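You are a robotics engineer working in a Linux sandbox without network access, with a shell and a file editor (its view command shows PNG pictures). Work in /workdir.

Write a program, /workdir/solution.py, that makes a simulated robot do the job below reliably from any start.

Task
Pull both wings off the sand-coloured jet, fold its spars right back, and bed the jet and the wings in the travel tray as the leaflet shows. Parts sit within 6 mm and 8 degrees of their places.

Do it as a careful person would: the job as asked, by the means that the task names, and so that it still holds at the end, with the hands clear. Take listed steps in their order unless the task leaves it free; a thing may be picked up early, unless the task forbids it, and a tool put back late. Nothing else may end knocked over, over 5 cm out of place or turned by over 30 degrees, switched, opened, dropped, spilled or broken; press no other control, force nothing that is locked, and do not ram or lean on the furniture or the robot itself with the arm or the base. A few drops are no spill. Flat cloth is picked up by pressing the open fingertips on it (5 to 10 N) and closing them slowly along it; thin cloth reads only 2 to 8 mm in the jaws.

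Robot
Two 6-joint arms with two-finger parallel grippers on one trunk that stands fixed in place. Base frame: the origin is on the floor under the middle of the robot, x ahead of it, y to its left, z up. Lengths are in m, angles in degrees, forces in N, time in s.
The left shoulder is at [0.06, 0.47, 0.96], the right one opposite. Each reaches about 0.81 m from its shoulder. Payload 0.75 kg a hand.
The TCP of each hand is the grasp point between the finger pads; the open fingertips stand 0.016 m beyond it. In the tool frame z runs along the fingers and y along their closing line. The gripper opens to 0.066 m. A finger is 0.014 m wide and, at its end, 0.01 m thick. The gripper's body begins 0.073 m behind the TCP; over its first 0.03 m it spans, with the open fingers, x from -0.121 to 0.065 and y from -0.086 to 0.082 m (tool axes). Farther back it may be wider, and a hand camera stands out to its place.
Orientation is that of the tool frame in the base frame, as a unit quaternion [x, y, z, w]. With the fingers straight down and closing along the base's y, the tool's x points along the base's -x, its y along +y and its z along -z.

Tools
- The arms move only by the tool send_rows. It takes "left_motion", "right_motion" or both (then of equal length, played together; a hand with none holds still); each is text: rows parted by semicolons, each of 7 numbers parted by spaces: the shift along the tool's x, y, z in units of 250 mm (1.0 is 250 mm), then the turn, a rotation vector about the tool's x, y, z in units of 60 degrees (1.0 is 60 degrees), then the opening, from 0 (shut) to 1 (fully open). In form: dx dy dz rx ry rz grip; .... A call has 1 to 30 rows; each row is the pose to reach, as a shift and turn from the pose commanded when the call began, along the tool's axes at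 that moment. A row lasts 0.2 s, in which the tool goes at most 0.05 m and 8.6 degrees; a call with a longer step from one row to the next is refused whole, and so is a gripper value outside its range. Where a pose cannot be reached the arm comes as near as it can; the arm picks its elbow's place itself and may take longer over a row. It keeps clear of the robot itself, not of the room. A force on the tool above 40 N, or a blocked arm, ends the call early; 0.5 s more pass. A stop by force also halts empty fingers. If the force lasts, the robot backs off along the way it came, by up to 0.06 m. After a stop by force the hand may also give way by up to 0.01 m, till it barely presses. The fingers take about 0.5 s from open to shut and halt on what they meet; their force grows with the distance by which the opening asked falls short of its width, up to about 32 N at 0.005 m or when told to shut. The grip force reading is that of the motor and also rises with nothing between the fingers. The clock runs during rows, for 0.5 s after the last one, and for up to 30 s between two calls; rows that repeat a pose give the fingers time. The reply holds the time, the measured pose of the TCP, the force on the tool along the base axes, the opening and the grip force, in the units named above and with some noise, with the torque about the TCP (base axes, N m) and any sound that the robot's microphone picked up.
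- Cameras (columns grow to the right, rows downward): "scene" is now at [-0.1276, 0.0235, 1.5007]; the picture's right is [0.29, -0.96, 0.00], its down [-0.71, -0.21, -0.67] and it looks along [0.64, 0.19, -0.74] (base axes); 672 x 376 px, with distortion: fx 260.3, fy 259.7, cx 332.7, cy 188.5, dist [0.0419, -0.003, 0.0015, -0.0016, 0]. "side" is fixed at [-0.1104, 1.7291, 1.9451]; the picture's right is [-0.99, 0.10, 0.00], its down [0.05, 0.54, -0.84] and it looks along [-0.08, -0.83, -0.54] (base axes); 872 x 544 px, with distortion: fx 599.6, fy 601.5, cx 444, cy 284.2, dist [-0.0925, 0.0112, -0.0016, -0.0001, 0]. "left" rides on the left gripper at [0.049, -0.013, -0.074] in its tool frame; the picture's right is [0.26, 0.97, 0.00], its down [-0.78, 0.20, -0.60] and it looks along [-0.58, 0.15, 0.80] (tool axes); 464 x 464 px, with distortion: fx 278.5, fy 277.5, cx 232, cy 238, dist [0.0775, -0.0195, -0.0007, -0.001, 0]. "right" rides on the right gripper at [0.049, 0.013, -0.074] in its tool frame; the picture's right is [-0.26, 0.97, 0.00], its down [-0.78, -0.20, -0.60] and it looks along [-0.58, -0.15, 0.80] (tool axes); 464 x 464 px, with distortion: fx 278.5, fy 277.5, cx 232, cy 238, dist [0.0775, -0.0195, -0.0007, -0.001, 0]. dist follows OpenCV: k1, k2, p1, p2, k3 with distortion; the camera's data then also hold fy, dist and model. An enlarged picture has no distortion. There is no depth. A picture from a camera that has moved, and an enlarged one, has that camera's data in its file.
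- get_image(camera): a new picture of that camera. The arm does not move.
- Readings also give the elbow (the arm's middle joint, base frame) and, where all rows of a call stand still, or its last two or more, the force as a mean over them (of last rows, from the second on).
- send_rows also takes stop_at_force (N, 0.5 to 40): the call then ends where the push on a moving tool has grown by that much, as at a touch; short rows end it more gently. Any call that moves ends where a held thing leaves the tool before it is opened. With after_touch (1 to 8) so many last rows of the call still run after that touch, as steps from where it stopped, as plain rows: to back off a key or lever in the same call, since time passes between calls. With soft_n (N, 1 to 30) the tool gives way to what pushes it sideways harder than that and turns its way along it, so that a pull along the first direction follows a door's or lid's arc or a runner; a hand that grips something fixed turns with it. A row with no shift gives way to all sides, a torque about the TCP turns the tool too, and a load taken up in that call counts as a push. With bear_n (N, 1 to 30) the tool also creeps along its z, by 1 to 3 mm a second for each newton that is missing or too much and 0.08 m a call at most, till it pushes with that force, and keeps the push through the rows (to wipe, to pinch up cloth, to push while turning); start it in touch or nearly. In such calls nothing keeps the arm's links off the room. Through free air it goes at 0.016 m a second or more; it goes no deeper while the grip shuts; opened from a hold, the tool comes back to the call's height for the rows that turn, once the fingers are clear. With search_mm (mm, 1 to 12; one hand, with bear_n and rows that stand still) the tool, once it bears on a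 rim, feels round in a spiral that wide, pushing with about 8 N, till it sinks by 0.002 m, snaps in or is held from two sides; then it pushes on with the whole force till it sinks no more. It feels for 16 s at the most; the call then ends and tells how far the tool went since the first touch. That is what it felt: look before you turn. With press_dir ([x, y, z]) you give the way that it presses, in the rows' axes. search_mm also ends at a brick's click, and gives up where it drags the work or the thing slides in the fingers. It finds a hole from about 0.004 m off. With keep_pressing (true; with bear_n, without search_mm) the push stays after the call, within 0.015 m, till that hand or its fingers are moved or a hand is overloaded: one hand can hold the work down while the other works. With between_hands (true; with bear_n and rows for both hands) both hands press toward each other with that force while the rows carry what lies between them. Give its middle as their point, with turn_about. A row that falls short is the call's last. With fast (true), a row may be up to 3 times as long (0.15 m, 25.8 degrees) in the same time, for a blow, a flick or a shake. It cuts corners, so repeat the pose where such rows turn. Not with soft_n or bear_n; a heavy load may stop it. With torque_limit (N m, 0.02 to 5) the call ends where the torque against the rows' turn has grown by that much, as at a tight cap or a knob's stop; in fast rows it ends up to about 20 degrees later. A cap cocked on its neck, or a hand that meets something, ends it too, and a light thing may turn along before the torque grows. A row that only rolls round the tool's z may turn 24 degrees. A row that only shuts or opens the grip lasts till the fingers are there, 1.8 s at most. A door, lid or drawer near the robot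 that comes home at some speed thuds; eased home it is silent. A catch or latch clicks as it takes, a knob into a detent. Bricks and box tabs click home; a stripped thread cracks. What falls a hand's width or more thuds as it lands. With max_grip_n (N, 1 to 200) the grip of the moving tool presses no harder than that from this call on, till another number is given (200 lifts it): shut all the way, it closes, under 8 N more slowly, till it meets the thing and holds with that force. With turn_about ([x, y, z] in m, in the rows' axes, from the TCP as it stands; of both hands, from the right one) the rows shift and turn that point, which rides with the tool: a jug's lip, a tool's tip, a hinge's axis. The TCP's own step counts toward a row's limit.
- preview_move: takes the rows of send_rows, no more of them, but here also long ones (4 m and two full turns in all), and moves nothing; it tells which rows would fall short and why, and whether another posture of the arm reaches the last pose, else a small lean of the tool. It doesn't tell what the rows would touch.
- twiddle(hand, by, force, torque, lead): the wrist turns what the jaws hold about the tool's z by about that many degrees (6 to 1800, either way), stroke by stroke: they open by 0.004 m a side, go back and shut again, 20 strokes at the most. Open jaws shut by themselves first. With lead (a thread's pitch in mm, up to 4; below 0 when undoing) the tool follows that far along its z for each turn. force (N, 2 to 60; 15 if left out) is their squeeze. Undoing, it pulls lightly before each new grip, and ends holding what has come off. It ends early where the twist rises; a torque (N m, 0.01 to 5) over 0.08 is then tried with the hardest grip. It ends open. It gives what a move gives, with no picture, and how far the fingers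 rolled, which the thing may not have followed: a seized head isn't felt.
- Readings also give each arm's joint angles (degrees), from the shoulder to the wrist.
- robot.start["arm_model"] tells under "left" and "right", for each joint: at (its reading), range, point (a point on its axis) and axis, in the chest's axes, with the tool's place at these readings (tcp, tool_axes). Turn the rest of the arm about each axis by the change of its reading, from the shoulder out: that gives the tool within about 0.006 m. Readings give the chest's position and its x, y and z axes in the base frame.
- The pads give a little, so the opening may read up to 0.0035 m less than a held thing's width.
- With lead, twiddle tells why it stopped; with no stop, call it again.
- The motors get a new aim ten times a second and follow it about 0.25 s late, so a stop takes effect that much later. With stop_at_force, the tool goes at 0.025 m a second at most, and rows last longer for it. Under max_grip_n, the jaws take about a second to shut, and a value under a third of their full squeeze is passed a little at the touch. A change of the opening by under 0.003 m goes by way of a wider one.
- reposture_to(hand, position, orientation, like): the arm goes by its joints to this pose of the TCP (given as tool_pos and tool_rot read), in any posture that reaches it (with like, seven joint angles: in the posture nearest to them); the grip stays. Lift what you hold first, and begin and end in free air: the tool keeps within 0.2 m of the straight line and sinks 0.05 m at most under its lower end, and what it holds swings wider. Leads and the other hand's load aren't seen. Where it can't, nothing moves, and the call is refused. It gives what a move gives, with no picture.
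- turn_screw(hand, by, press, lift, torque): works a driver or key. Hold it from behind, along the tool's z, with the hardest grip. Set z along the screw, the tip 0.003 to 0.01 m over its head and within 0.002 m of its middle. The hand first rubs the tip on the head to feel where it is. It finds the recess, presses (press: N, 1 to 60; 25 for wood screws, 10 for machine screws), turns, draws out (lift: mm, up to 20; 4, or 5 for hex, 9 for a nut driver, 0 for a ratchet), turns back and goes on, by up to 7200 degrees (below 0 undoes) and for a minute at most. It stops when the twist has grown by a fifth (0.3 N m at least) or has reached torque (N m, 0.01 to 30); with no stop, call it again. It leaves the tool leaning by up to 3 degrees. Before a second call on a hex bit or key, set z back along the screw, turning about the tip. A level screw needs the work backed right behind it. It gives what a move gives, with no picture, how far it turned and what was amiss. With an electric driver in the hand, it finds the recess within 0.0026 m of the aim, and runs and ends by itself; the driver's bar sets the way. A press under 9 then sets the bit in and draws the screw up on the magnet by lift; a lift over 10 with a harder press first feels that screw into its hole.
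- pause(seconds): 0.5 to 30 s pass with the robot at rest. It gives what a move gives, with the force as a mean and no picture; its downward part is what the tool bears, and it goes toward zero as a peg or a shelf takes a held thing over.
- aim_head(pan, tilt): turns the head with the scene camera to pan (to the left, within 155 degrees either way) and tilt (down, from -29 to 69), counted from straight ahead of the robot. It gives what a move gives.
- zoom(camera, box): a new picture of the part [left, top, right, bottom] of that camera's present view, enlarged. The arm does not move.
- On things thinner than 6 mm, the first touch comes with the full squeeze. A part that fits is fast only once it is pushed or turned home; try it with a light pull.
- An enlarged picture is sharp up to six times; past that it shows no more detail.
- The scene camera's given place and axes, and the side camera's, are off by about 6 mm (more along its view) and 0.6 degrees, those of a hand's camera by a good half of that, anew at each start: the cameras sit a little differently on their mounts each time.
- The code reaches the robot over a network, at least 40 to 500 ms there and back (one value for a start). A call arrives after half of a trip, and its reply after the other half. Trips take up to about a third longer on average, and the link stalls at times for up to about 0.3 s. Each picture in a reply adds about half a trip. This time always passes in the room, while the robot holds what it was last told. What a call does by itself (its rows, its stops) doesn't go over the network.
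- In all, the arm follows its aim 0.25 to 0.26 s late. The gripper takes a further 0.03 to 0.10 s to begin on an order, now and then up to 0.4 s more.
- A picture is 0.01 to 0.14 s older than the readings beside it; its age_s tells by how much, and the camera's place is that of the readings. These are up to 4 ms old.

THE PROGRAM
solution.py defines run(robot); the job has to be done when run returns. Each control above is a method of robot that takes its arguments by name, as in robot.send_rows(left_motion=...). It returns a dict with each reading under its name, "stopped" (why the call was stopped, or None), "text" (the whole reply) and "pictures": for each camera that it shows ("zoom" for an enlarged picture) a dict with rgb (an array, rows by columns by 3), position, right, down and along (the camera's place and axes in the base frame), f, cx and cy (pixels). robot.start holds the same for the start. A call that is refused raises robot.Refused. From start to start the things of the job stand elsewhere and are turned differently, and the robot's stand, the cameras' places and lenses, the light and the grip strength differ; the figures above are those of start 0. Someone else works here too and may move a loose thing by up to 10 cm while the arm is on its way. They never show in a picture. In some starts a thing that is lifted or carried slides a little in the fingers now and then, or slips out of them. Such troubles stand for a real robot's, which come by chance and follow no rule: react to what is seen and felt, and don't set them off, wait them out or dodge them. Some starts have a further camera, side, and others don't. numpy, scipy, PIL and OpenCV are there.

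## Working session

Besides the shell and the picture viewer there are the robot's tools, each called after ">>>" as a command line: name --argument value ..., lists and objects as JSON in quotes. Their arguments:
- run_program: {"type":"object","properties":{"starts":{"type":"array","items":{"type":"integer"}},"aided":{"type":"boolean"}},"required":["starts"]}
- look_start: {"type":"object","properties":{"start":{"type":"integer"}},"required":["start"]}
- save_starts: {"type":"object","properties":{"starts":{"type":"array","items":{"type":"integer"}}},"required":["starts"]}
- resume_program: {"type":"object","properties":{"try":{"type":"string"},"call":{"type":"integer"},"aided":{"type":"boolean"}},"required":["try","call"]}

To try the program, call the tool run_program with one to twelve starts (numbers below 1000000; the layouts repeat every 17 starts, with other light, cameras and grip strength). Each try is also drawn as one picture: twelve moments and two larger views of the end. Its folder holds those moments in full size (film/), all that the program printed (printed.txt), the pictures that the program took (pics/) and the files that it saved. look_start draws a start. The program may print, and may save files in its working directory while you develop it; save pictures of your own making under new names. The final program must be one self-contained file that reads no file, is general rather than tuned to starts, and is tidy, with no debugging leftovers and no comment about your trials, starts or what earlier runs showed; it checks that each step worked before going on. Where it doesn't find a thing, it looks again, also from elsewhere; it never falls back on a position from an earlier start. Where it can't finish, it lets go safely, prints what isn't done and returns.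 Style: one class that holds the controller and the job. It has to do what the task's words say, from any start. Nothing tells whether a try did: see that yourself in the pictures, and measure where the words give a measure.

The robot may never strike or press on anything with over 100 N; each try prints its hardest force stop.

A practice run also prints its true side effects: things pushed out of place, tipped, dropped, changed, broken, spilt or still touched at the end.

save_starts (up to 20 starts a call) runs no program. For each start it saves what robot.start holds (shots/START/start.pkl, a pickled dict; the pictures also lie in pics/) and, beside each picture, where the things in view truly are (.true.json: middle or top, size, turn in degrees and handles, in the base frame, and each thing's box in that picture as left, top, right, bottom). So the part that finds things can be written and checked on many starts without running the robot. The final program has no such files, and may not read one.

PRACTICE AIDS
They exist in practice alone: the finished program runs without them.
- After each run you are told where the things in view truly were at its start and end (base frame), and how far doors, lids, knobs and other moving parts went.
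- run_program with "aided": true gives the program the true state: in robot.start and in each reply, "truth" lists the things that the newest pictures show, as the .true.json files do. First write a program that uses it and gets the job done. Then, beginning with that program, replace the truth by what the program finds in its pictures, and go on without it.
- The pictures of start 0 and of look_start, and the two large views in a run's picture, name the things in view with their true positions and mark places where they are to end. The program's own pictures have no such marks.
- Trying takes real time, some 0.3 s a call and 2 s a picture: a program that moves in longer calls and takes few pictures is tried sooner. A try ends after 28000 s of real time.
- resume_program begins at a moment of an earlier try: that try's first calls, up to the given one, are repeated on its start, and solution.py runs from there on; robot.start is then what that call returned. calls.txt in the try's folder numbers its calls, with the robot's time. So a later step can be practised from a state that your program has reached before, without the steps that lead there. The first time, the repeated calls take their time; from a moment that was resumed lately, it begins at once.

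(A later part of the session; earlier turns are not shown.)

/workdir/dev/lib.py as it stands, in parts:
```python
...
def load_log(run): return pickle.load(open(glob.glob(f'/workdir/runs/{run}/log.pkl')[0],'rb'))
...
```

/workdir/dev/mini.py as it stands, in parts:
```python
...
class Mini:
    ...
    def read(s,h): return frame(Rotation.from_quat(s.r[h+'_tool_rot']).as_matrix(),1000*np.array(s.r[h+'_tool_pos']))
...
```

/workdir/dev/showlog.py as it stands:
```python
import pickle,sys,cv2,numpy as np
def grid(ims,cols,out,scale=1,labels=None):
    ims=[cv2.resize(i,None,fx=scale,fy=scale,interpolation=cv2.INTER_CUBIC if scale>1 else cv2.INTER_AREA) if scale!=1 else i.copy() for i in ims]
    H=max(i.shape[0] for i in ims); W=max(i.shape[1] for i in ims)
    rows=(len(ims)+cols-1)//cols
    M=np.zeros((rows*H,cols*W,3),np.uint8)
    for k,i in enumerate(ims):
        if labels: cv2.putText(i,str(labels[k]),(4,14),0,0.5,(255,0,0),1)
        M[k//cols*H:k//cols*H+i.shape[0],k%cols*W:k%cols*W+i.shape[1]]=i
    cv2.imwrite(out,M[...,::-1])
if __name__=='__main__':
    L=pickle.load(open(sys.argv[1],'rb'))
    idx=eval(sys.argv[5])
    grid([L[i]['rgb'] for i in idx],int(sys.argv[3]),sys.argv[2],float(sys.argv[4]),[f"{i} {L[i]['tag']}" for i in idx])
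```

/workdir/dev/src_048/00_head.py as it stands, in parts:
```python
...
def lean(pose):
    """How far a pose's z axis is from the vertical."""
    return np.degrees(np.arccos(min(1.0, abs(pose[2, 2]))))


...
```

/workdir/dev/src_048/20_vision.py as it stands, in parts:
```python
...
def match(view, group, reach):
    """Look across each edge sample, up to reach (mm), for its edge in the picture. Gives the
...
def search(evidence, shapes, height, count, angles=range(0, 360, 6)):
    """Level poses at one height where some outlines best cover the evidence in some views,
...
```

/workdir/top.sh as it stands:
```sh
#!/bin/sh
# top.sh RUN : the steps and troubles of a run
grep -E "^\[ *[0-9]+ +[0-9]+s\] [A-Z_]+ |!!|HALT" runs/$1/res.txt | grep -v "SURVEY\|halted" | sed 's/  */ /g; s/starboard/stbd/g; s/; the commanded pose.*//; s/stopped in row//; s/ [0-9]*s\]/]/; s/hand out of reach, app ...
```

>>> run_program --starts '[48,37,49,102,119,100,103,113,112,118,109,115]' --aided true

```text
start 48: the program ran to its end; ended at 3798 s after 1185 calls; force stops 0; side effects: none; picture: runs/048_start48/film.png
truly, at the start (base frame, m): sand-coloured jet middle [0.613, 0.272, 0.8], turned -123.0 degrees; sand-coloured port wing middle [0.393, 0.156, 0.753], turned -111.0 degrees; sand-coloured starboard wing middle [0.656, 0.159, 0.77], turned -97.0 degrees; port stub spar middle [0.518, 0.277, 0.797], turned to 0.0 degrees (shut 48.0, open 0.0); travel board middle [0.505, 0.0, 0.747], turned -90.0 degrees; travel tray middle [0.485, -0.215, 0.763], turned -90.0 degrees; starboard stub spar middle [0.654, 0.187, 0.797], turned to 0.0 degrees (shut 48.0, open 0.0)
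truly, at the end (base frame, m): sand-coloured jet middle [0.487, -0.216, 0.806], turned -88.0 degrees; sand-coloured port wing middle [0.418, -0.083, 0.772], turned 180.0 degrees; sand-coloured starboard wing middle [0.558, -0.08, 0.772], turned 0.0 degrees; port stub spar middle [0.42, -0.283, 0.803], turned to 48.0 degrees (shut 48.0, open 0.0); starboard stub spar middle [0.558, -0.279, 0.803], turned to 48.0 degrees (shut 48.0, open 0.0); travel tray middle [0.487, -0.215, 0.763], turned -90.0 degrees
truly, parts that move: port stub spar turns from 48 (shut) to 0 (open) degrees: 0 at the start, 0 to 48 on the way, 48 at the end; starboard stub spar turns from 48 (shut) to 0 (open) degrees: 0 at the start, 0 to 48 on the way, 48 at the end
A step failed: the port wing is not where it should be.
A step failed: the right arm halted: stopped in row 2 (right hand): the held thing left the tool; the commanded pose is now the measured one.
A step failed: the fingers missed the port wing.
A step failed: the fingers missed the port wing.
A step failed: the right arm halted: stopped in row 4 (right hand): the held thing left the tool; the commanded pose is now the measured one.
A step failed: the starboard wing is not where it should be.
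A step failed: the starboard wing is not where it should be.
Not done: the port wing is not in its bed; the starboard wing is not in its bed.
calls 1185 wall 3421 cpu 559

start 37: the program ran to its end; ended at 1371 s after 501 calls; force stops 1, the hardest at 40 N; side effects: none; picture: runs/048_start37/film.png
truly, at the start (base frame, m): sand-coloured jet middle [0.452, 0.217, 0.8], turned -98.0 degrees; sand-coloured port wing middle [0.347, 0.067, 0.808], turned -90.0 degrees; sand-coloured starboard wing middle [0.581, 0.068, 0.753], turned -87.0 degrees; travel tray middle [0.435, -0.315, 0.763], turned -90.0 degrees; travel board middle [0.455, -0.1, 0.747], turned -90.0 degrees; port stub spar middle [0.364, 0.181, 0.797], turned to 0.0 degrees (shut 48.0, open 0.0); starboard stub spar middle [0.526, 0.158, 0.797], turned to 0.0 degrees (shut 48.0, open 0.0); travel leaflet middle [0.759, -0.299, 0.873], turned -94.0 degrees
truly, at the end (base frame, m): sand-coloured jet middle [0.434, -0.313, 0.806], turned -90.0 degrees; sand-coloured port wing middle [0.365, -0.182, 0.772], turned 180.0 degrees; sand-coloured starboard wing middle [0.506, -0.182, 0.772], turned 0.0 degrees; port stub spar middle [0.365, -0.379, 0.803], turned to 48.0 degrees (shut 48.0, open 0.0); starboard stub spar middle [0.503, -0.378, 0.803], turned to 47.5 degrees (shut 48.0, open 0.0); travel tray middle [0.435, -0.315, 0.763], turned -90.0 degrees
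truly, parts that move: port stub spar turns from 48 (shut) to 0 (open) degrees: 0 at the start, 0 to 48 on the way, 48 at the end; starboard stub spar turns from 48 (shut) to 0 (open) degrees: 0 at the start, 0 to 48 on the way, 47.5 at the end
A step failed: the port wing sits tight.
A step failed: the port wing is not where it should be.
A step failed: the right arm halted: stopped in row 19 (right hand): the held thing left the tool; the commanded pose is now the measured one.
A step failed: the left arm halted: stopped in row 9 (left hand): the held thing left the tool; the commanded pose is now the measured one.
Done: the spars are folded, and the jet and both wings are in the tray.
calls 501 wall 1445 cpu 153

start 49: the program ran to its end; ended at 1248 s after 481 calls; force stops 0; side effects: none; picture: runs/048_start49/film.png
truly, at the start (base frame, m): sand-coloured jet middle [0.55, 0.169, 0.8], turned -111.0 degrees; sand-coloured port wing middle [0.408, 0.043, 0.8], turned -73.0 degrees; sand-coloured starboard wing middle [0.655, 0.07, 0.796], turned -82.0 degrees; travel tray middle [0.485, -0.315, 0.763], turned -90.0 degrees; travel board middle [0.505, -0.1, 0.747], turned -90.0 degrees; port stub spar middle [0.457, 0.152, 0.797], turned to 0.0 degrees (shut 48.0, open 0.0); starboard stub spar middle [0.608, 0.094, 0.797], turned to 3.3 degrees (shut 48.0, open 0.0)
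truly, at the end (base frame, m): sand-coloured jet middle [0.487, -0.316, 0.806], turned -90.0 degrees; sand-coloured port wing middle [0.417, -0.184, 0.772], turned 180.0 degrees; sand-coloured starboard wing middle [0.557, -0.184, 0.772], turned 0.0 degrees; port stub spar middle [0.418, -0.381, 0.803], turned to 48.0 degrees (shut 48.0, open 0.0); starboard stub spar middle [0.556, -0.381, 0.803], turned to 47.8 degrees (shut 48.0, open 0.0); travel tray middle [0.485, -0.315, 0.763], turned -90.0 degrees
truly, parts that move: port stub spar turns from 48 (shut) to 0 (open) degrees: 0 at the start, 0 to 48 on the way, 48 at the end; starboard stub spar turns from 48 (shut) to 0 (open) degrees: 3.3 at the start, -0 to 48 on the way, 47.8 at the end
A step failed: the port wing sits tight.
A step failed: no way was found to move the port wing.
A step failed: the fingers missed the starboard wing.
Done: the spars are folded, and the jet and both wings are in the tray.
calls 481 wall 1457 cpu 167

start 102: the program ran to its end; ended at 1778 s after 608 calls; force stops 0; side effects: none; picture: runs/048_start102/film.png
truly, at the start (base frame, m): sand-coloured jet middle [0.551, 0.23, 0.8], turned -102.0 degrees; sand-coloured port wing middle [0.394, 0.167, 0.753], turned -97.0 degrees; sand-coloured starboard wing middle [0.635, 0.17, 0.794], turned -90.0 degrees; travel tray middle [0.485, -0.215, 0.763], turned -90.0 degrees; travel board middle [0.505, 0.0, 0.747], turned -90.0 degrees; port stub spar middle [0.461, 0.199, 0.797], turned to 0.0 degrees (shut 48.0, open 0.0); starboard stub spar middle [0.621, 0.166, 0.797], turned to 0.0 degrees (shut 48.0, open 0.0)
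truly, at the end (base frame, m): sand-coloured jet middle [0.487, -0.214, 0.806], turned -90.0 degrees; sand-coloured port wing middle [0.418, -0.082, 0.772], turned -180.0 degrees; sand-coloured starboard wing middle [0.556, -0.084, 0.772], turned 0.0 degrees; port stub spar middle [0.417, -0.279, 0.803], turned to 48.0 degrees (shut 48.0, open 0.0); starboard stub spar middle [0.555, -0.28, 0.803], turned to 48.0 degrees (shut 48.0, open 0.0); travel tray middle [0.485, -0.215, 0.763], turned -90.0 degrees
truly, parts that move: port stub spar turns from 48 (shut) to 0 (open) degrees: 0 at the start, 0 to 48 on the way, 48 at the end; starboard stub spar turns from 48 (shut) to 0 (open) degrees: 0 at the start, 0 to 48 on the way, 48 at the end
A step failed: the left arm halted: stopped in row 13 (left hand): the held thing left the tool; the commanded pose is now the measured one.
A step failed: the fingers missed the starboard wing.
Done: the spars are folded, and the jet and both wings are in the tray.
calls 608 wall 1915 cpu 274

start 119: the program ran to its end; ended at 1748 s after 600 calls; force stops 0; side effects: none; picture: runs/048_start119/film.png
truly, at the start (base frame, m): sand-coloured jet middle [0.551, 0.23, 0.8], turned -102.0 degrees; sand-coloured port wing middle [0.394, 0.167, 0.753], turned -97.0 degrees; sand-coloured starboard wing middle [0.635, 0.169, 0.794], turned -90.0 degrees; travel board middle [0.505, 0.0, 0.747], turned -90.0 degrees; travel tray middle [0.485, -0.215, 0.763], turned -90.0 degrees; port stub spar middle [0.462, 0.199, 0.797], turned to 0.0 degrees (shut 48.0, open 0.0)
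truly, at the end (base frame, m): sand-coloured jet middle [0.486, -0.214, 0.806], turned -90.0 degrees; sand-coloured port wing middle [0.416, -0.082, 0.772], turned 180.0 degrees; sand-coloured starboard wing middle [0.557, -0.082, 0.772], turned 0.0 degrees; port stub spar middle [0.417, -0.279, 0.803], turned to 48.0 degrees (shut 48.0, open 0.0); starboard stub spar middle [0.555, -0.279, 0.803], turned to 47.7 degrees (shut 48.0, open 0.0); travel tray middle [0.485, -0.215, 0.763], turned -90.0 degrees
truly, parts that move: port stub spar turns from 48 (shut) to 0 (open) degrees: 0 at the start, 0 to 48 on the way, 48 at the end; starboard stub spar turns from 48 (shut) to 0 (open) degrees: 0 at the start, 0 to 48 on the way, 47.7 at the end
A step failed: the fingers missed the starboard wing.
A step failed: the starboard wing is not where it should be.
A step failed: the port wing is not where it should be.
Done: the spars are folded, and the jet and both wings are in the tray.
calls 600 wall 1944 cpu 273

start 100: the program ran to its end; ended at 1447 s after 484 calls; force stops 0; side effects: none; picture: runs/048_start100/film.png
truly, at the start (base frame, m): sand-coloured jet middle [0.55, 0.169, 0.8], turned -111.0 degrees; sand-coloured port wing middle [0.408, 0.043, 0.8], turned -73.0 degrees; sand-coloured starboard wing middle [0.655, 0.07, 0.796], turned -82.0 degrees; travel board middle [0.505, -0.1, 0.747], turned -90.0 degrees; travel tray middle [0.485, -0.315, 0.763], turned -90.0 degrees; port stub spar middle [0.457, 0.152, 0.797], turned to 0.0 degrees (shut 48.0, open 0.0)
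truly, at the end (base frame, m): sand-coloured jet middle [0.488, -0.312, 0.807], turned -90.0 degrees; sand-coloured port wing middle [0.418, -0.181, 0.772], turned 180.0 degrees; sand-coloured starboard wing middle [0.557, -0.183, 0.772], turned -1.0 degrees; port stub spar middle [0.419, -0.377, 0.803], turned to 47.9 degrees (shut 48.0, open 0.0); starboard stub spar middle [0.556, -0.378, 0.803], turned to 48.0 degrees (shut 48.0, open 0.0); travel tray middle [0.486, -0.315, 0.763], turned -90.0 degrees
truly, parts that move: port stub spar turns from 48 (shut) to 0 (open) degrees: 0 at the start, 0 to 48 on the way, 47.9 at the end; starboard stub spar turns from 48 (shut) to 0 (open) degrees: 3.3 at the start, -0 to 48 on the way, 48 at the end
A step failed: the port wing sits tight.
A step failed: no way was found to move the port wing.
A step failed: the fingers missed the starboard wing.
Done: the spars are folded, and the jet and both wings are in the tray.
calls 484 wall 1631 cpu 204

start 103: the program ran to its end; ended at 898 s after 390 calls; force stops 0; side effects: none; picture: runs/048_start103/film.png
truly, at the start (base frame, m): sand-coloured jet middle [0.497, 0.241, 0.8], turned -35.0 degrees; sand-coloured port wing middle [0.345, 0.119, 0.753], turned -90.0 degrees; sand-coloured starboard wing middle [0.581, 0.118, 0.792], turned -88.0 degrees; travel board middle [0.455, -0.05, 0.747], turned -90.0 degrees; travel tray middle [0.435, -0.265, 0.763], turned -90.0 degrees; port stub spar middle [0.49, 0.146, 0.797], turned to 0.0 degrees (shut 48.0, open 0.0)
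truly, at the end (base frame, m): sand-coloured jet middle [0.436, -0.264, 0.806], turned -90.0 degrees; sand-coloured port wing middle [0.367, -0.134, 0.772], turned 179.0 degrees; sand-coloured starboard wing middle [0.506, -0.133, 0.772], turned 0.0 degrees; port stub spar middle [0.367, -0.329, 0.803], turned to 48.0 degrees (shut 48.0, open 0.0); starboard stub spar middle [0.505, -0.329, 0.803], turned to 48.0 degrees (shut 48.0, open 0.0); travel tray middle [0.435, -0.265, 0.763], turned -90.0 degrees
truly, parts that move: port stub spar turns from 48 (shut) to 0 (open) degrees: 0 at the start, 0 to 48 on the way, 48 at the end; starboard stub spar turns from 48 (shut) to 0 (open) degrees: 0 at the start, 0 to 48 on the way, 48 at the end
Done: the spars are folded, and the jet and both wings are in the tray.
calls 390 wall 1126 cpu 114

start 113: the program ran to its end; ended at 1152 s after 466 calls; force stops 0; side effects: none; picture: runs/048_start113/film.png
truly, at the start (base frame, m): sand-coloured jet middle [0.467, 0.215, 0.8], turned -56.0 degrees; sand-coloured port wing middle [0.395, 0.118, 0.753], turned -89.0 degrees; sand-coloured starboard wing middle [0.635, 0.12, 0.794], turned -90.0 degrees; travel board middle [0.505, -0.05, 0.747], turned -90.0 degrees; port stub spar middle [0.426, 0.13, 0.797], turned to 0.0 degrees (shut 48.0, open 0.0); travel tray middle [0.485, -0.265, 0.763], turned -90.0 degrees; starboard stub spar middle [0.561, 0.22, 0.797], turned to 0.0 degrees (shut 48.0, open 0.0)
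truly, at the end (base frame, m): sand-coloured jet middle [0.487, -0.263, 0.806], turned -90.0 degrees; sand-coloured port wing middle [0.416, -0.131, 0.772], turned 180.0 degrees; sand-coloured starboard wing middle [0.555, -0.133, 0.772], turned 0.0 degrees; port stub spar middle [0.417, -0.328, 0.803], turned to 47.9 degrees (shut 48.0, open 0.0); starboard stub spar middle [0.555, -0.329, 0.803], turned to 48.0 degrees (shut 48.0, open 0.0); travel tray middle [0.485, -0.265, 0.763], turned -90.0 degrees
truly, parts that move: port stub spar turns from 48 (shut) to 0 (open) degrees: 0 at the start, 0 to 48 on the way, 47.9 at the end; starboard stub spar turns from 48 (shut) to 0 (open) degrees: 0 at the start, 0 to 48 on the way, 48 at the end
A step failed: the starboard wing sits tight.
A step failed: the starboard wing is not where it should be.
Done: the spars are folded, and the jet and both wings are in the tray.
calls 466 wall 1392 cpu 200

start 112: the program ran to its end; ended at 794 s after 372 calls; force stops 0; side effects: none; picture: runs/048_start112/film.png
truly, at the start (base frame, m): sand-coloured jet middle [0.515, 0.175, 0.8], turned -90.0 degrees; sand-coloured port wing middle [0.395, 0.119, 0.797], turned -90.0 degrees; sand-coloured starboard wing middle [0.635, 0.119, 0.797], turned -90.0 degrees; travel tray middle [0.485, -0.265, 0.763], turned -90.0 degrees; travel board middle [0.505, -0.05, 0.747], turned -90.0 degrees
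truly, at the end (base frame, m): sand-coloured jet middle [0.486, -0.263, 0.806], turned -90.0 degrees; sand-coloured port wing middle [0.415, -0.133, 0.772], turned 179.0 degrees; sand-coloured starboard wing middle [0.555, -0.133, 0.772], turned 0.0 degrees; port stub spar middle [0.416, -0.328, 0.803], turned to 46.3 degrees (shut 48.0, open 0.0); starboard stub spar middle [0.555, -0.329, 0.803], turned to 47.8 degrees (shut 48.0, open 0.0); travel tray middle [0.485, -0.265, 0.763], turned -90.0 degrees
truly, parts that move: port stub spar turns from 48 (shut) to 0 (open) degrees: 0 at the start, 0 to 46.3 on the way, 46.3 at the end; starboard stub spar turns from 48 (shut) to 0 (open) degrees: -0 at the start, -0 to 48 on the way, 47.8 at the end
Done: the spars are folded, and the jet and both wings are in the tray.
calls 372 wall 1029 cpu 86

start 118: the program ran to its end; ended at 1048 s after 494 calls; force stops 0; side effects: none; picture: runs/048_start118/film.png
truly, at the start (base frame, m): sand-coloured jet middle [0.515, 0.225, 0.8], turned -90.0 degrees; sand-coloured port wing middle [0.395, 0.169, 0.797], turned -90.0 degrees; sand-coloured starboard wing middle [0.635, 0.169, 0.797], turned -90.0 degrees; port stub spar middle [0.434, 0.177, 0.797], turned to 0.0 degrees (shut 48.0, open 0.0); travel board middle [0.505, 0.0, 0.747], turned -90.0 degrees; travel tray middle [0.485, -0.215, 0.763], turned -90.0 degrees
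truly, at the end (base frame, m): sand-coloured jet middle [0.486, -0.213, 0.806], turned -90.0 degrees; sand-coloured port wing middle [0.416, -0.085, 0.772], turned 177.0 degrees; sand-coloured starboard wing middle [0.554, -0.084, 0.772], turned 0.0 degrees; port stub spar middle [0.416, -0.278, 0.803], turned to 48.0 degrees (shut 48.0, open 0.0); starboard stub spar middle [0.554, -0.279, 0.803], turned to 47.8 degrees (shut 48.0, open 0.0); travel tray middle [0.486, -0.215, 0.763], turned -90.0 degrees
truly, parts that move: port stub spar turns from 48 (shut) to 0 (open) degrees: 0 at the start, 0 to 48 on the way, 48 at the end; starboard stub spar turns from 48 (shut) to 0 (open) degrees: -0 at the start, -0 to 48 on the way, 47.8 at the end
A step failed: the starboard wing is not where it should be.
A step failed: the right arm halted: stopped in row 11 (right hand): the held thing left the tool; the commanded pose is now the measured one.
A step failed: the left arm halted: stopped in row 16 (left hand): the force on the tool changed by as much as was asked; the commanded pose now lies on the row's line, as far along as the tool got.
Done: the spars are folded, and the jet and both wings are in the tray.
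calls 494 wall 1241 cpu 109

start 109: the program ran to its end; ended at 746 s after 346 calls; force stops 0; side effects: none; picture: runs/048_start109/film.png
truly, at the start (base frame, m): sand-coloured jet middle [0.51, 0.254, 0.8], turned -105.0 degrees; sand-coloured port wing middle [0.391, 0.172, 0.802], turned -91.0 degrees; sand-coloured starboard wing middle [0.637, 0.17, 0.797], turned -97.0 degrees; port stub spar middle [0.419, 0.229, 0.797], turned to 0.0 degrees (shut 48.0, open 0.0); travel board middle [0.505, 0.0, 0.747], turned -90.0 degrees; travel tray middle [0.485, -0.215, 0.763], turned -90.0 degrees; starboard stub spar middle [0.576, 0.186, 0.797], turned to 1.5 degrees (shut 48.0, open 0.0)
truly, at the end (base frame, m): sand-coloured jet middle [0.484, -0.213, 0.806], turned -90.0 degrees; sand-coloured port wing middle [0.415, -0.081, 0.772], turned -180.0 degrees; sand-coloured starboard wing middle [0.556, -0.084, 0.772], turned 1.0 degrees; port stub spar middle [0.415, -0.279, 0.803], turned to 48.0 degrees (shut 48.0, open 0.0); starboard stub spar middle [0.553, -0.278, 0.803], turned to 47.6 degrees (shut 48.0, open 0.0); travel tray middle [0.485, -0.215, 0.763], turned -90.0 degrees
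truly, parts that move: port stub spar turns from 48 (shut) to 0 (open) degrees: 0 at the start, 0 to 48 on the way, 48 at the end; starboard stub spar turns from 48 (shut) to 0 (open) degrees: 1.5 at the start, 1.5 to 48 on the way, 47.6 at the end
A step failed: the right arm halted: stopped in row 3 (right hand): the held thing left the tool; the commanded pose is now the measured one.
Done: the spars are folded, and the jet and both wings are in the tray.
calls 346 wall 1016 cpu 102

start 115: the program ran to its end; ended at 2789 s after 1048 calls; force stops 0; side effects: none; picture: runs/048_start115/film.png
truly, at the start (base frame, m): sand-coloured jet middle [0.575, 0.211, 0.796], turned -153.0 degrees; sand-coloured port wing middle [0.345, 0.119, 0.753], turned -90.0 degrees; sand-coloured starboard wing middle [0.592, 0.118, 0.762], turned -80.0 degrees; travel tray middle [0.435, -0.265, 0.763], turned -90.0 degrees; port stub spar middle [0.495, 0.262, 0.796], turned to -0.0 degrees (shut 48.0, open 0.0); travel board middle [0.455, -0.05, 0.747], turned -90.0 degrees; starboard stub spar middle [0.568, 0.116, 0.796], turned to -0.0 degrees (shut 48.0, open 0.0); travel leaflet middle [0.77, -0.229, 0.873], turned -89.0 degrees
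truly, at the end (base frame, m): sand-coloured jet middle [0.476, -0.382, 0.809], turned -88.0 degrees; sand-coloured port wing middle [0.394, 0.305, 0.743], turned 70.0 degrees; sand-coloured starboard wing middle [0.54, -0.247, 0.776], turned 1.0 degrees; port stub spar middle [0.409, -0.449, 0.804], turned to 47.8 degrees (shut 48.0, open 0.0); travel tray middle [0.476, -0.383, 0.766], turned -89.0 degrees; starboard stub spar middle [0.547, -0.445, 0.807], turned to 47.9 degrees (shut 48.0, open 0.0)
truly, parts that move: port stub spar turns from 48 (shut) to 0 (open) degrees: -0 at the start, -0 to 48 on the way, 47.8 at the end; starboard stub spar turns from 48 (shut) to 0 (open) degrees: -0 at the start, -0 to 48 on the way, 47.9 at the end
A step failed: the left arm halted: out of reach.
A step failed: the jet is not where it should be.
A step failed: the right arm halted: stopped in row 17 (right hand): the force on the tool changed by as much as was asked; the commanded pose now lies on the row's line, as far along as the tool got.
A step failed: the left arm halted: stopped in row 8 (left hand): the held thing left the tool; the commanded pose is now the measured one.
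A step failed: the left arm halted: stopped in row 15 (left hand): the force on the tool changed by as much as was asked; the commanded pose now lies on the row's line, as far along as the tool got.
A step failed: the fingers missed the port wing.
A step failed: the fingers missed the port wing.
A step failed: the fingers missed the port wing.
A step failed: the fingers missed the port wing.
A step failed: the fingers missed the port wing.
A step failed: the fingers missed the port wing.
A step failed: the fingers missed the port wing.
A step failed: the fingers missed the port wing.
A step failed: the right arm halted: stopped in row 11 (right hand): the force on the tool changed by as much as was asked; the commanded pose now lies on the row's line, as far along as the tool got.
A step failed: the starboard wing sits tight.
Not done: the jet is not in its bed; the port wing is not in its bed; the starboard wing is not in its bed.
calls 1048 wall 2872 cpu 465
```

```bash
cd /workdir; ./top.sh 048_start115 150 | sed 's/!! NoWay no way was found to move the/NW/g; s/!! Trouble//g'; grep "= tray" runs/048_start115/res.txt | cut -c1-110 | awk 'NR==1||substr($0,20,30)!=p{print} {p=substr($0,20,30)}' | head -14
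```

```text
[ 47] FOLD -1 [ 66] FOLD 1 [ 86] STOW jet [112] HALT left ['left OOR: row 4 (row 4: joint 2, 5 at its end (1 is at the shoulder); short by 0.005 m and 0.0 degrees)'] [-3.5 7.1 1.6] [114] HALT left ['left OOR: row 2 (row 2: joint 5 at its end (1 is at the shoulder); short by 0.005 m and 0.0 degrees)'] [ 2.2 -5.6 -2.4] [181] STOW jet [251] STOW jet [324] STOW jet [340]  the jet is not where it should be [362] LAY_ASIDE stbd wing [362] NW stbd wing [362] LAY_ASIDE port wing [391] LAY_ASIDE stbd wing [391] NW stbd wing [391] DRAG jet [400] HALT right [" 17 (right hand): the force on the tool changed by as much as was asked [421] LAY_ASIDE stbd wing [421] NW stbd wing [421] STOW jet [497] STOW stbd wing [497] NW stbd wing [497] STOW port wing [497] NW port wing [497] DRAG stbd wing [523] STOW stbd wing [536] HALT left [' 8 (left hand): the held thing left the tool [559] STOW stbd wing [628] STOW stbd wing [700] LAY_ASIDE stbd wing [733] STOW jet [781] STOW stbd wing [827] STOW port wing [827] NW port wing [827] DRAG port wing [833] HALT left [" 15 (left hand): the force on the tool changed by as much as was asked [848] STOW port wing [856]  the fingers missed the port wing [863] STOW port wing [870]  the fingers missed the port wing [877] STOW port wing [884]  the fingers missed the port wing [891] STOW port wing [898]  the fingers missed the port wing [905] STOW stbd wing [905] NW stbd wing [905] STOW port wing [912]  the fingers missed the port wing [919] STOW stbd wing [919] NW stbd wing [919] STOW port wing [928]  the fingers missed the port wing [935] STOW stbd wing [935] NW stbd wing [935] STOW port wing [942]  the fingers missed the port wing [949] STOW stbd wing [949] NW stbd wing [949] STOW port wing [956]  the fingers missed the port wing [963] STOW stbd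 wing [963] NW stbd wing [963] DRAG stbd wing [972] HALT right [" 11 (right hand): the force on the tool changed by as much as was asked [980] DRAG port wing [1012] TAKE_OFF stbd wing [1029]  the stbd wing sits tight [1030] HALT right [" 4 (right hand): the force on the tool changed by as much as was asked 
[ 47   140s]     = tray [ -20.1 -214.9   -0. ] h-0.1 t0.0 | err [-0.1  0.1  0.5] dh-0.1 tt0
[140   406s]     = tray [ -20.1 -215.    -0. ] h-0.1 t0.1 | err [-0.1  0.   0.5] dh-0.1 tt0
[161   478s]     = tray [ -20.  -214.9   -0. ] h-0.1 t0.1 | err [-0.   0.1  0.5] dh-0.1 tt0
[181   547s]     = tray [ -20.1 -215.    -0. ] h-0.1 t0.2 | err [-0.1  0.   0.5] dh-0.1 tt0
[251   710s]     = tray [ 43.9 139.3  -0. ] h1.5 t0.2 | err [ 52.9 356.3  -2.5] dh0.5 tt1
[324   877s]     = tray [43.1 98.6 -0. ] h-0.1 t0.2 | err [ 45.1 313.6  -2.5] dh-2.1 tt1
[362   998s]     = tray [43.2 98.6 -0. ] h-0.1 t0.2 | err [ 42.2 313.6  -2.5] dh-2.1 tt1
[391  1079s]     = tray [43.3 98.5 -0. ] h-0.1 t0.2 | err [ 42.3 313.5  -2.5] dh-2.1 tt1
[421  1193s]     = tray [43.3 98.7 -0. ] h-0.1 t0.2 | err [ 42.3 313.7  -2.5] dh-2.1 tt1
[497  1373s]     = tray [  -5.3 -315.9   -0. ] h0.5 t0.2 | err [ -4.3 -99.9  -2.5] dh-1.5 tt1
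[523  1480s]     = tray [  -5.3 -315.8   -0. ] h0.5 t0.2 | err [ -4.3 -99.8  -2.5] dh-1.5 tt1
[559  1587s]     = tray [  -5.3 -315.8    0. ] h0.4 t0.2 | err [ -4.3 -99.8  -2.5] dh-1.6 tt1
[628  1725s]     = tray [  -4.3 -315.4    0. ] h0.2 t0.2 | err [  -4.3 -100.4   -2.5] dh-1.8 tt1
[700  1898s]     = tray [  -0.9 -313.4    0. ] h0.8 t0.1 | err [ -2.9 -98.4  -2.5] dh-1.2 tt1
```

View /workdir/runs/048_start115/film.png

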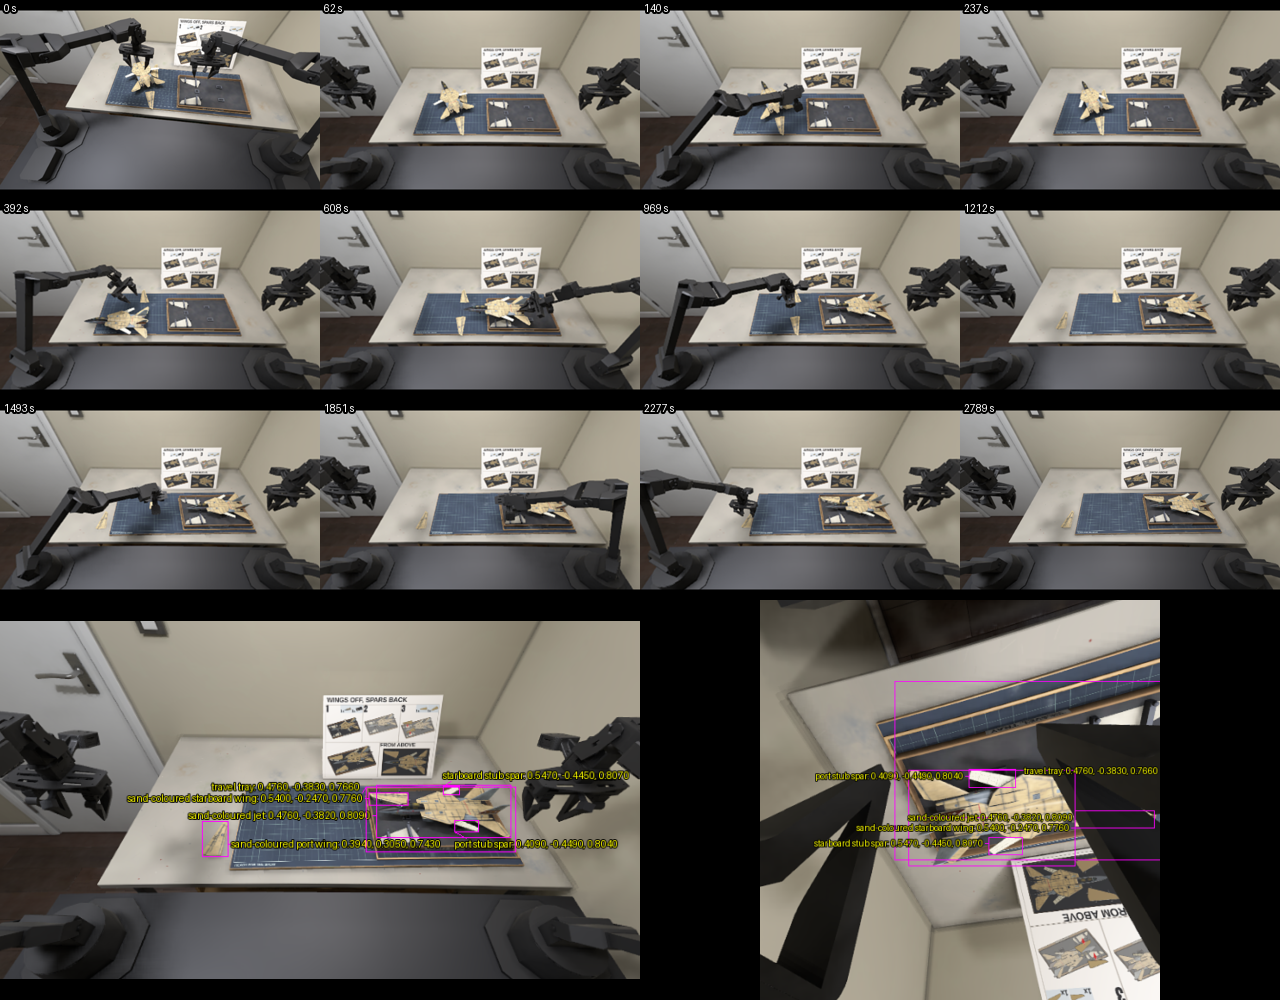

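```bash
cd /workdir; python3 - <<'E'
import pickle,glob,numpy as np
np.set_printoptions(precision=0,suppress=True)
L=pickle.load(open('/workdir/runs/048_start115/log.pkl','rb')); p=None
for i,e in enumerate(L):
    T=e['truth']; r=[(np.array(T[k]['centre'])*1e3).round().tolist()+[T[k]['yaw'],T[k]['tilt']] for k in ('travel board','travel tray')]
    if p is None or np.abs(np.array(r)-p).max()>1.5: print(i,e['n'],e['tag'],r); p=np.array(r)
E
awk -F'[][ ]+' '$2>=181 && $2<=222' runs/048_start115/res.txt | grep -v "spars" | cut -c1-185 | head -60
```

```text
0 9 scene [[455.0, -50.0, 747.0, -90.0, 0], [435.0, -265.0, 763.0, -90.0, 0]]
65 213 right [[462.0, -138.0, 747.0, -88.0, 0], [449.0, -360.0, 793.0, -88.0, 8]]
68 222 right [[462.0, -138.0, 747.0, -88.0, 0], [453.0, -355.0, 766.0, -89.0, 1]]
84 274 right [[462.0, -138.0, 747.0, -88.0, 0], [460.0, -353.0, 766.0, -88.0, 1]]
107 336 right [[462.0, -138.0, 747.0, -88.0, 0], [462.0, -353.0, 766.0, -87.0, 1]]
203 679 right [[462.0, -138.0, 747.0, -88.0, 0], [464.0, -353.0, 766.0, -88.0, 1]]
213 712 right [[462.0, -138.0, 747.0, -88.0, 0], [466.0, -352.0, 766.0, -89.0, 1]]
280 934 scene [[463.0, -136.0, 747.0, -89.0, 0], [467.0, -350.0, 766.0, -89.0, 1]]
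291 979 scene [[463.0, -135.0, 747.0, -89.0, 0], [470.0, -349.0, 766.0, -89.0, 1]]
294 994 scene [[465.0, -169.0, 747.0, -89.0, 0], [473.0, -383.0, 766.0, -88.0, 1]]
302 1025 right [[465.0, -169.0, 747.0, -89.0, 0], [475.0, -383.0, 766.0, -89.0, 1]]
303 1027 right [[465.0, -169.0, 747.0, -89.0, 0], [464.0, -380.0, 782.0, -86.0, 5]]
305 1037 scene [[465.0, -169.0, 747.0, -89.0, 0], [476.0, -383.0, 766.0, -89.0, 1]]
[181   547s]   view 54 left ok 0.91 n286 [ 0.1  0.5  0.   0.1 -0.1  0.1]
[181   547s]     = tray [ -20.1 -215.    -0. ] h-0.1 t0.2 | err [-0.1  0.   0.5] dh-0.1 tt0
[181   547s]     = jet [-101.9  301.6   -0.6] h0.2 t0.0 | err [ 0.1  0.5 -0.6] dh0.2 tt0
[181   547s]     = starboard wing [135.  167.4   2.6] h19.4 t0.1 | err [ 1.   0.4 -0.4] dh0.4 tt0 level1 sc0.87 w2.77
[181   547s] STOW jet
[181   547s]   plan jet right (0, -1, 35, 1) -> [ -20.  -214.9    7. ] h-0 t0 0.2s
[184   565s]   PICK right jet (0, -1, 35, 1)
[187   573s]     view 55 right ok 0.75 n81 [-0.6  2.4 -2.8 -0.  -0.2  0. ]
[187   573s]     follow 0.96 n70 step[-0.5 -0.2 -0.   0.2  0.   0.1] jet [-102.4  301.4   -0.6] h0.3 t0.2 | err [-0.4  0.2 -0.6] dh0.3 tt0
[189   576s]     settle [-135.1  134.6   88.2] x2 miss [ 0.9 -1.3 -1.6 -0.3  0.1 -0.1] F[ 0.   0.1 -1.2]
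[190   576s]     view 56 right ok 0.73 n43 [ 0.2  0.6 -0.1  0.1 -0.  -0.1]
[190   576s]     follow 0.91 n50 step[ 0.1 -0.4  0.1 -0.   0.  -0.1] jet [-102.3  301.    -0.5] h0.2 t0.2 | err [-0.2 -0.2 -0.5] dh0.2 tt0
[194   583s]     settle [-132.9  147.6   69.8] x4 miss [ 0.4  0.8  0.4  0.3 -0.  -0.3] F[-0.1  0.1 -1.3]
[197   588s]     settle [-131.7  154.5   60. ] x3 miss [ 0.4  0.3  1.  -0.  -0.3 -0.1] F[ 0.6  1.4 -1.2]
[198   590s]     jaws 0.0 -> 2.1 gf 22.8 tool [-132.2  154.5   60.9] F[-0.3  1.2 -0.6]
[198   590s]   SET_JET_DOWN right .
[198   590s]     LIFT right 20
[200   592s]       view 57 right UNSURE 0.84 n9 [ 0.8  0.3  0.5  0.1 -0.1 -0. ]
[201   592s]       follow 0.86 n269 step[ 1.4 -3.1  1.2 -0.1  0.1  0.1] jet [-100.9  297.9    0.7] h0.3 t0.2 | err [-0.8 -0.2  0.7] dh0.3 tt0
[203   597s]     settle [-133.9  156.   126.6] x2 miss [-0.5  0.1 -2.  -0.1  0.2 -0.1] F[ 1.9  3.4 -3.4]
[204   597s]     view 59 right ok 0.98 n27 [-0.   0.5 -0.8 -0.  -0.2  0.1]
[205   597s]     follow 0.91 n289 step[-0.3  2.8 43.7 -0.1 -0.3  0.1] jet [-101.2  300.7   44.4] h0.3 t0.2 | err [-0.4 -0.2 -0.6] dh0.3 tt0
[207   602s]     view 61 right ok 0.65 n27 [-0.3 -0.3 -0.8 -0.1  0.1  0. ]
[208   602s]     follow 0.94 n333 step[  28.3 -190.7  -24.7  -12.1   -0.    -1.3] jet [-72.9 110.   19.7] h-0.9 t12.2 | err [-0.9 -0.4  0.5] dh0.1 tt13
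[210   608s]     view 63 right ok 0.96 n66 [-1.3 -0.2 -0.4 -0.   0.3 -0.1]
[211   608s]     follow 0.92 n350 step[  26.2 -156.3   24.6   11.1   -0.2    0.9] jet [-46.6 -46.4  44.2] h-0.1 t1.2 | err [ 0.  -1.4 -0.8] dh-0.1 tt1
[213   614s]     view 65 right UNSURE 0.17 n10 [-0.3  0.6  0.8  0.2  0.   0.1]
[214   614s]     follow 0.85 n313 step[  19.5 -147.7   18.1    7.1   -0.     3. ] jet [ -27.2 -194.    62.4] h2.8 t6.0 | err [  8.6 -90.2  -1.9] dh-0.2 tt6
[215   614s]     HOVER right . 14 1.5
[221   626s]       settle [  -4.6 -277.7  102.2] x6 miss [ 0.5 -0.4  0.3 -0.2 -0.2  0.1] F[-1.2 -0.6 -2.3]
[222   626s]       view 68 right UNSURE 0.04 n4 [-1.4 -0.2 -1.4 -0.1  0.2  0.2]
```

```bash
cd /workdir/dev; python3 - <<'E'
from lib import *
L=load_log('048_start115')
for i in range(57,69):
    T=L[i]['truth']; print(i,L[i]['n'],L[i]['tag'],T['sand-coloured jet']['centre'],T['sand-coloured jet']['tilt'],L[i]['read']['right_ft_force'],L[i]['read']['right_width'],L[i]['read']['right_gripper_force'],'tool',L[i]['tools'][1][:3,3],round(lean(L[i]['tools'][1])))
grid([cv2.resize(L[i]['rgb'],(560,315)) for i in (62,64,66)],3,'/workdir/v/a.png')
E
```

```text
57 200 right [0.356, 0.248, 0.8] 0 [0.3, 1.5, 0.5] 0.0017 23.0 tool [-133.29  153.6    78.96] 35
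58 201 scene [0.355, 0.248, 0.8] 0 [0.3, 1.5, 0.5] 0.0017 23.0 tool [-133.29  153.6    78.96] 35
59 204 right [0.354, 0.251, 0.845] 0 [1.9, 3.4, -3.4] 0.0017 23.3 tool [-134.33  156.45  124.11] 35
60 205 scene [0.354, 0.251, 0.845] 0 [1.9, 3.4, -3.4] 0.0017 23.3 tool [-134.33  156.45  124.11] 35
61 207 right [0.383, 0.071, 0.818] 13 [0.6, -0.5, -1.4] 0.0018 23.4 tool [-109.17  -16.78  128.55] 35
62 208 scene [0.383, 0.071, 0.818] 13 [0.6, -0.5, -1.4] 0.0018 23.4 tool [-109.17  -16.78  128.55] 35
63 210 right [0.408, -0.094, 0.845] 1 [-0.5, -0.7, -2.1] 0.0018 23.2 tool [ -81.2  -193.23  126.48] 46
64 211 scene [0.408, -0.094, 0.845] 1 [-0.5, -0.7, -2.1] 0.0018 23.2 tool [ -81.2  -193.23  126.48] 46
65 213 right [0.426, -0.247, 0.864] 6 [0.3, 8.0, -2.9] 0.0018 22.7 tool [ -54.64 -351.25  127.01] 47
66 214 scene [0.426, -0.247, 0.864] 6 [0.3, 8.0, -2.9] 0.0018 22.7 tool [ -54.64 -351.25  127.01] 47
67 215 scene [0.426, -0.247, 0.864] 6 [0.3, 8.0, -2.9] 0.0018 22.7 tool [ -54.64 -351.25  127.01] 47
68 222 right [0.502, -0.183, 0.823] 0 [-1.2, -0.6, -2.3] 0.0018 23.2 tool [  -4.02 -278.09  102.51] 41
```

View /workdir/v/a.png

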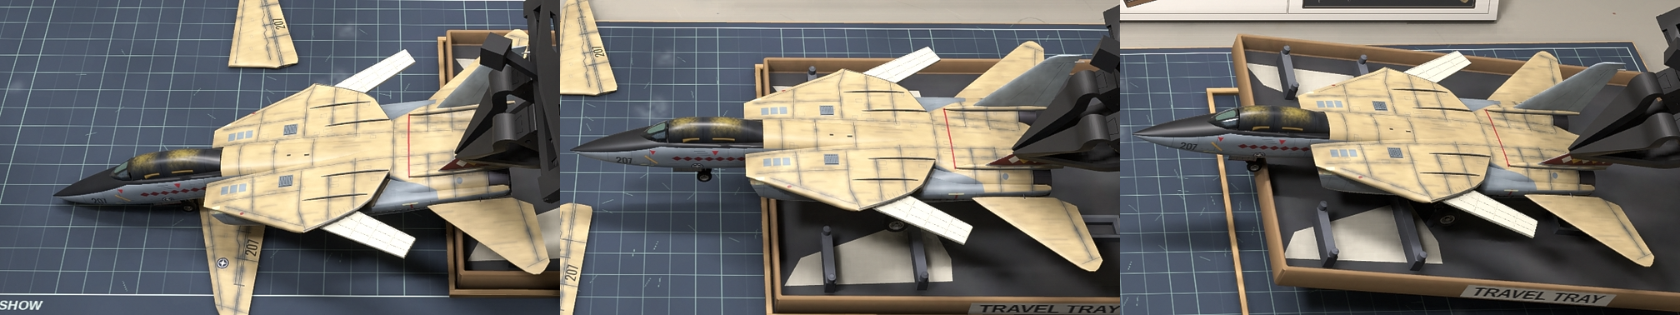

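```bash
cd /workdir/dev; cat > t67.py <<'E'
# droop of the held jet between looks (true tilt about the grip), with grip force
from lib import *
import re
rows=[]
for run in sys.argv[1:]:
    try: T=open(f'{run}/res.txt').read().split('\n')
    except Exception: continue
    for i,l in enumerate(T):
        m=re.match(r'\[ *(\d+) +\d+s\] +SET_JET_DOWN (\w+)',l)
        if not m: continue
        plan=[q for q in T[i::-1] if 'plan jet' in q][0].split('plan jet')[1].split('h-')[0].split(' h')[0]; gf=re.search(r'-> ([\d.]+) gf ([\d.]+)',T[i-1])
        tt=[]; note=''
        for q in T[i+1:]:
            f=re.search(r'follow .*jet \[ *(\S+) +(\S+) +(\S+?) *\].* tt(\d+)',q)
            if f: tt.append(int(f.group(4)))
            if 'left the tool' in q: note='SLIP'
            if 'RELEASE' in q: break
        rows.append((max(tt or [0]),run[-12:],m.group(1),gf and gf.groups(),plan[:26],'tray' if '-21' in plan else 'mat',tt,note))
for r in sorted(rows,key=lambda r:-r[0])[:26]: print(*r[1:])
print(len(rows)); print('weak:'); 
for r in sorted([r for r in rows if r[3] and r[5]=='tray'],key=lambda r:float(r[3][1]))[:14]: print(*r[1:])
E
python3 t67.py ../runs/04[3-8]_*
```

```text
048_start115 198 ('2.1', '22.8')  right (0, -1, 35, 1) -> [ tray [0, 0, 13, 1, 6, 0, 0] 
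048_start115 265 ('2.0', '23.0')  right (0, -1, 35, 1) -> [ mat [3, 0, 12, 1, 1, 0, 0, 0, 0] 
/045_start25 79 ('2.4', '22.2')  right (0, -1, 45, 1) -> [ tray [5, 2, 10, 11, 1, 1] 
048_start112 159 ('2.2', '21.1')  right (0, -1, 45, 1) -> [ tray [4, 2, 3, 10, 2, 1] 
/047_start41 111 ('2.0', '33.3')  right (0, -1, 35, 1) -> [ tray [8, 4, 1, 1, 1, 1, 1, 1] 
/047_start49 109 ('2.0', '31.7')  right (0, -1, 35, -1) ->  mat [2, 8, 8] 
048_start115 94 ('2.2', '23.3')  left (0, -1, 35, 1) -> [- mat [5, 8, 5, 1] 
048_start118 186 ('1.8', '32.4')  right (0, -1, 35, 1) -> [ tray [8, 0, 0, 0, 1, 0] 
/047_start38 75 ('2.0', '32.8')  left (0, -1, 35, 1) -> [- mat [7, 2, 1, 1] 
/047_start41 82 ('1.9', '33.0')  right (0, -1, 45, 1) -> [ tray [7, 1] 
/047_start49 319 ('2.1', '32.3')  right (0, 1, 35, -1) -> [ tray [7, 1, 1, 1, 1, 1, 0] 
048_start100 310 ('2.2', '28.9')  right (0, 1, 35, -1) -> [ tray [7, 1, 0, 1, 1, 1, 0, 0, 0, 0] 
/043_start15 108 ('2.1', '33.3')  right (0, 1, 45, 1) -> [- mat [6, 1, 1, 1] 
/047_start66 310 ('2.3', '20.8')  right (0, 1, 35, -1) -> [ tray [4, 6, 2, 1, 1, 1, 0, 0, 1] 
/047_start68 251 ('2.4', '33.1')  left (0, -1, 35, 1) -> [- mat [6, 2] SLIP
/047_start85 561 ('2.0', '32.4')  left (0, 1, 20, 1) -> [-2 mat [0, 5, 6, 6, 6] 
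/043_start12 79 ('1.8', '32.7')  right (0, 1, 45, 1) -> [  tray [5, 0, 1, 0, 0, 0, 0, 0, 0] 
/043_start15 419 ('1.8', '32.9')  right (0, 1, 35, 1) -> [  tray [5, 0, 0, 1, 1, 0] 
/045_start18 118 ('1.9', '33.5')  right (0, -1, 45, 1) -> [ tray [5, 2, 4, 1, 0, 1, 0] 
/045_start28 154 ('2.1', '28.0')  left (0, -1, 0, 1) -> [-6 mat [5, 2, 2, 2, 2, 2, 2] 
/045_start30 134 ('2.1', '32.8')  right (0, -1, 35, 1) -> [ tray [5, 2, 1, 4, 1, 0, 1] 
/047_start38 106 ('2.1', '33.4')  right (0, -1, 35, 1) -> [ tray [5, 1, 4, 1, 1, 1, 1] 
/047_start68 416 ('2.1', '33.2')  left (0, -1, 20, 1) -> [- mat [5, 2, 1] 
/047_start83 489 ('2.1', '33.4')  right (0, 1, 35, -1) -> [ tray [5, 1] SLIP
/047_start83 510 ('1.9', '32.6')  right (0, -1, 20, -1) ->  tray [5, 2, 0, 1, 1, 1] 
/047_start85 425 ('2.1', '32.4')  left (0, -1, 35, 1) -> [- mat [5, 4, 3] 
92
weak:
/047_start50 165 ('2.0', '20.6')  right (0, -1, 35, 1) -> [ tray [1, 0, 0, 0, 1, 0] 
/047_start66 310 ('2.3', '20.8')  right (0, 1, 35, -1) -> [ tray [4, 6, 2, 1, 1, 1, 0, 0, 1] 
/047_start50 138 ('2.6', '20.9')  right (0, -1, 45, 1) -> [ tray [1, 3] 
048_start112 159 ('2.2', '21.1')  right (0, -1, 45, 1) -> [ tray [4, 2, 3, 10, 2, 1] 
/048_start37 272 ('2.3', '21.7')  right (0, -1, 35, 1) -> [ tray [3, 1] SLIP
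/048_start37 305 ('2.1', '22.0')  right (0, 1, 35, 1) -> [  tray [4, 1, 1, 1, 1, 1, 1] 
/045_start25 79 ('2.4', '22.2')  right (0, -1, 45, 1) -> [ tray [5, 2, 10, 11, 1, 1] 
048_start109 113 ('2.1', '22.3')  right (0, 1, 35, -1) -> [ tray [5, 0, 1, 2, 2, 1, 1] 
048_start115 198 ('2.1', '22.8')  right (0, -1, 35, 1) -> [ tray [0, 0, 13, 1, 6, 0, 0] 
/045_start39 162 ('2.0', '22.9')  right (0, -1, 35, 1) -> [ tray [4, 3, 1, 1, 1, 1] 
/048_start48 323 ('2.0', '23.9')  right (0, 1, 35, -1) -> [ tray [1, 0, 1, 0, 1, 1, 1, 2, 2, 1] 
/045_start24 110 ('2.1', '24.4')  right (0, -1, 45, 1) -> [ tray [4, 3, 1, 1, 0, 0, 0] 
/047_start51 274 ('1.9', '25.5')  right (0, 1, 35, -1) -> [ tray [1, 1, 1, 0, 0, 0] 
/045_start32 291 ('2.1', '25.9')  right (0, 1, 35, -1) -> [ tray [1, 1, 1, 1, 1, 0, 0] 
```

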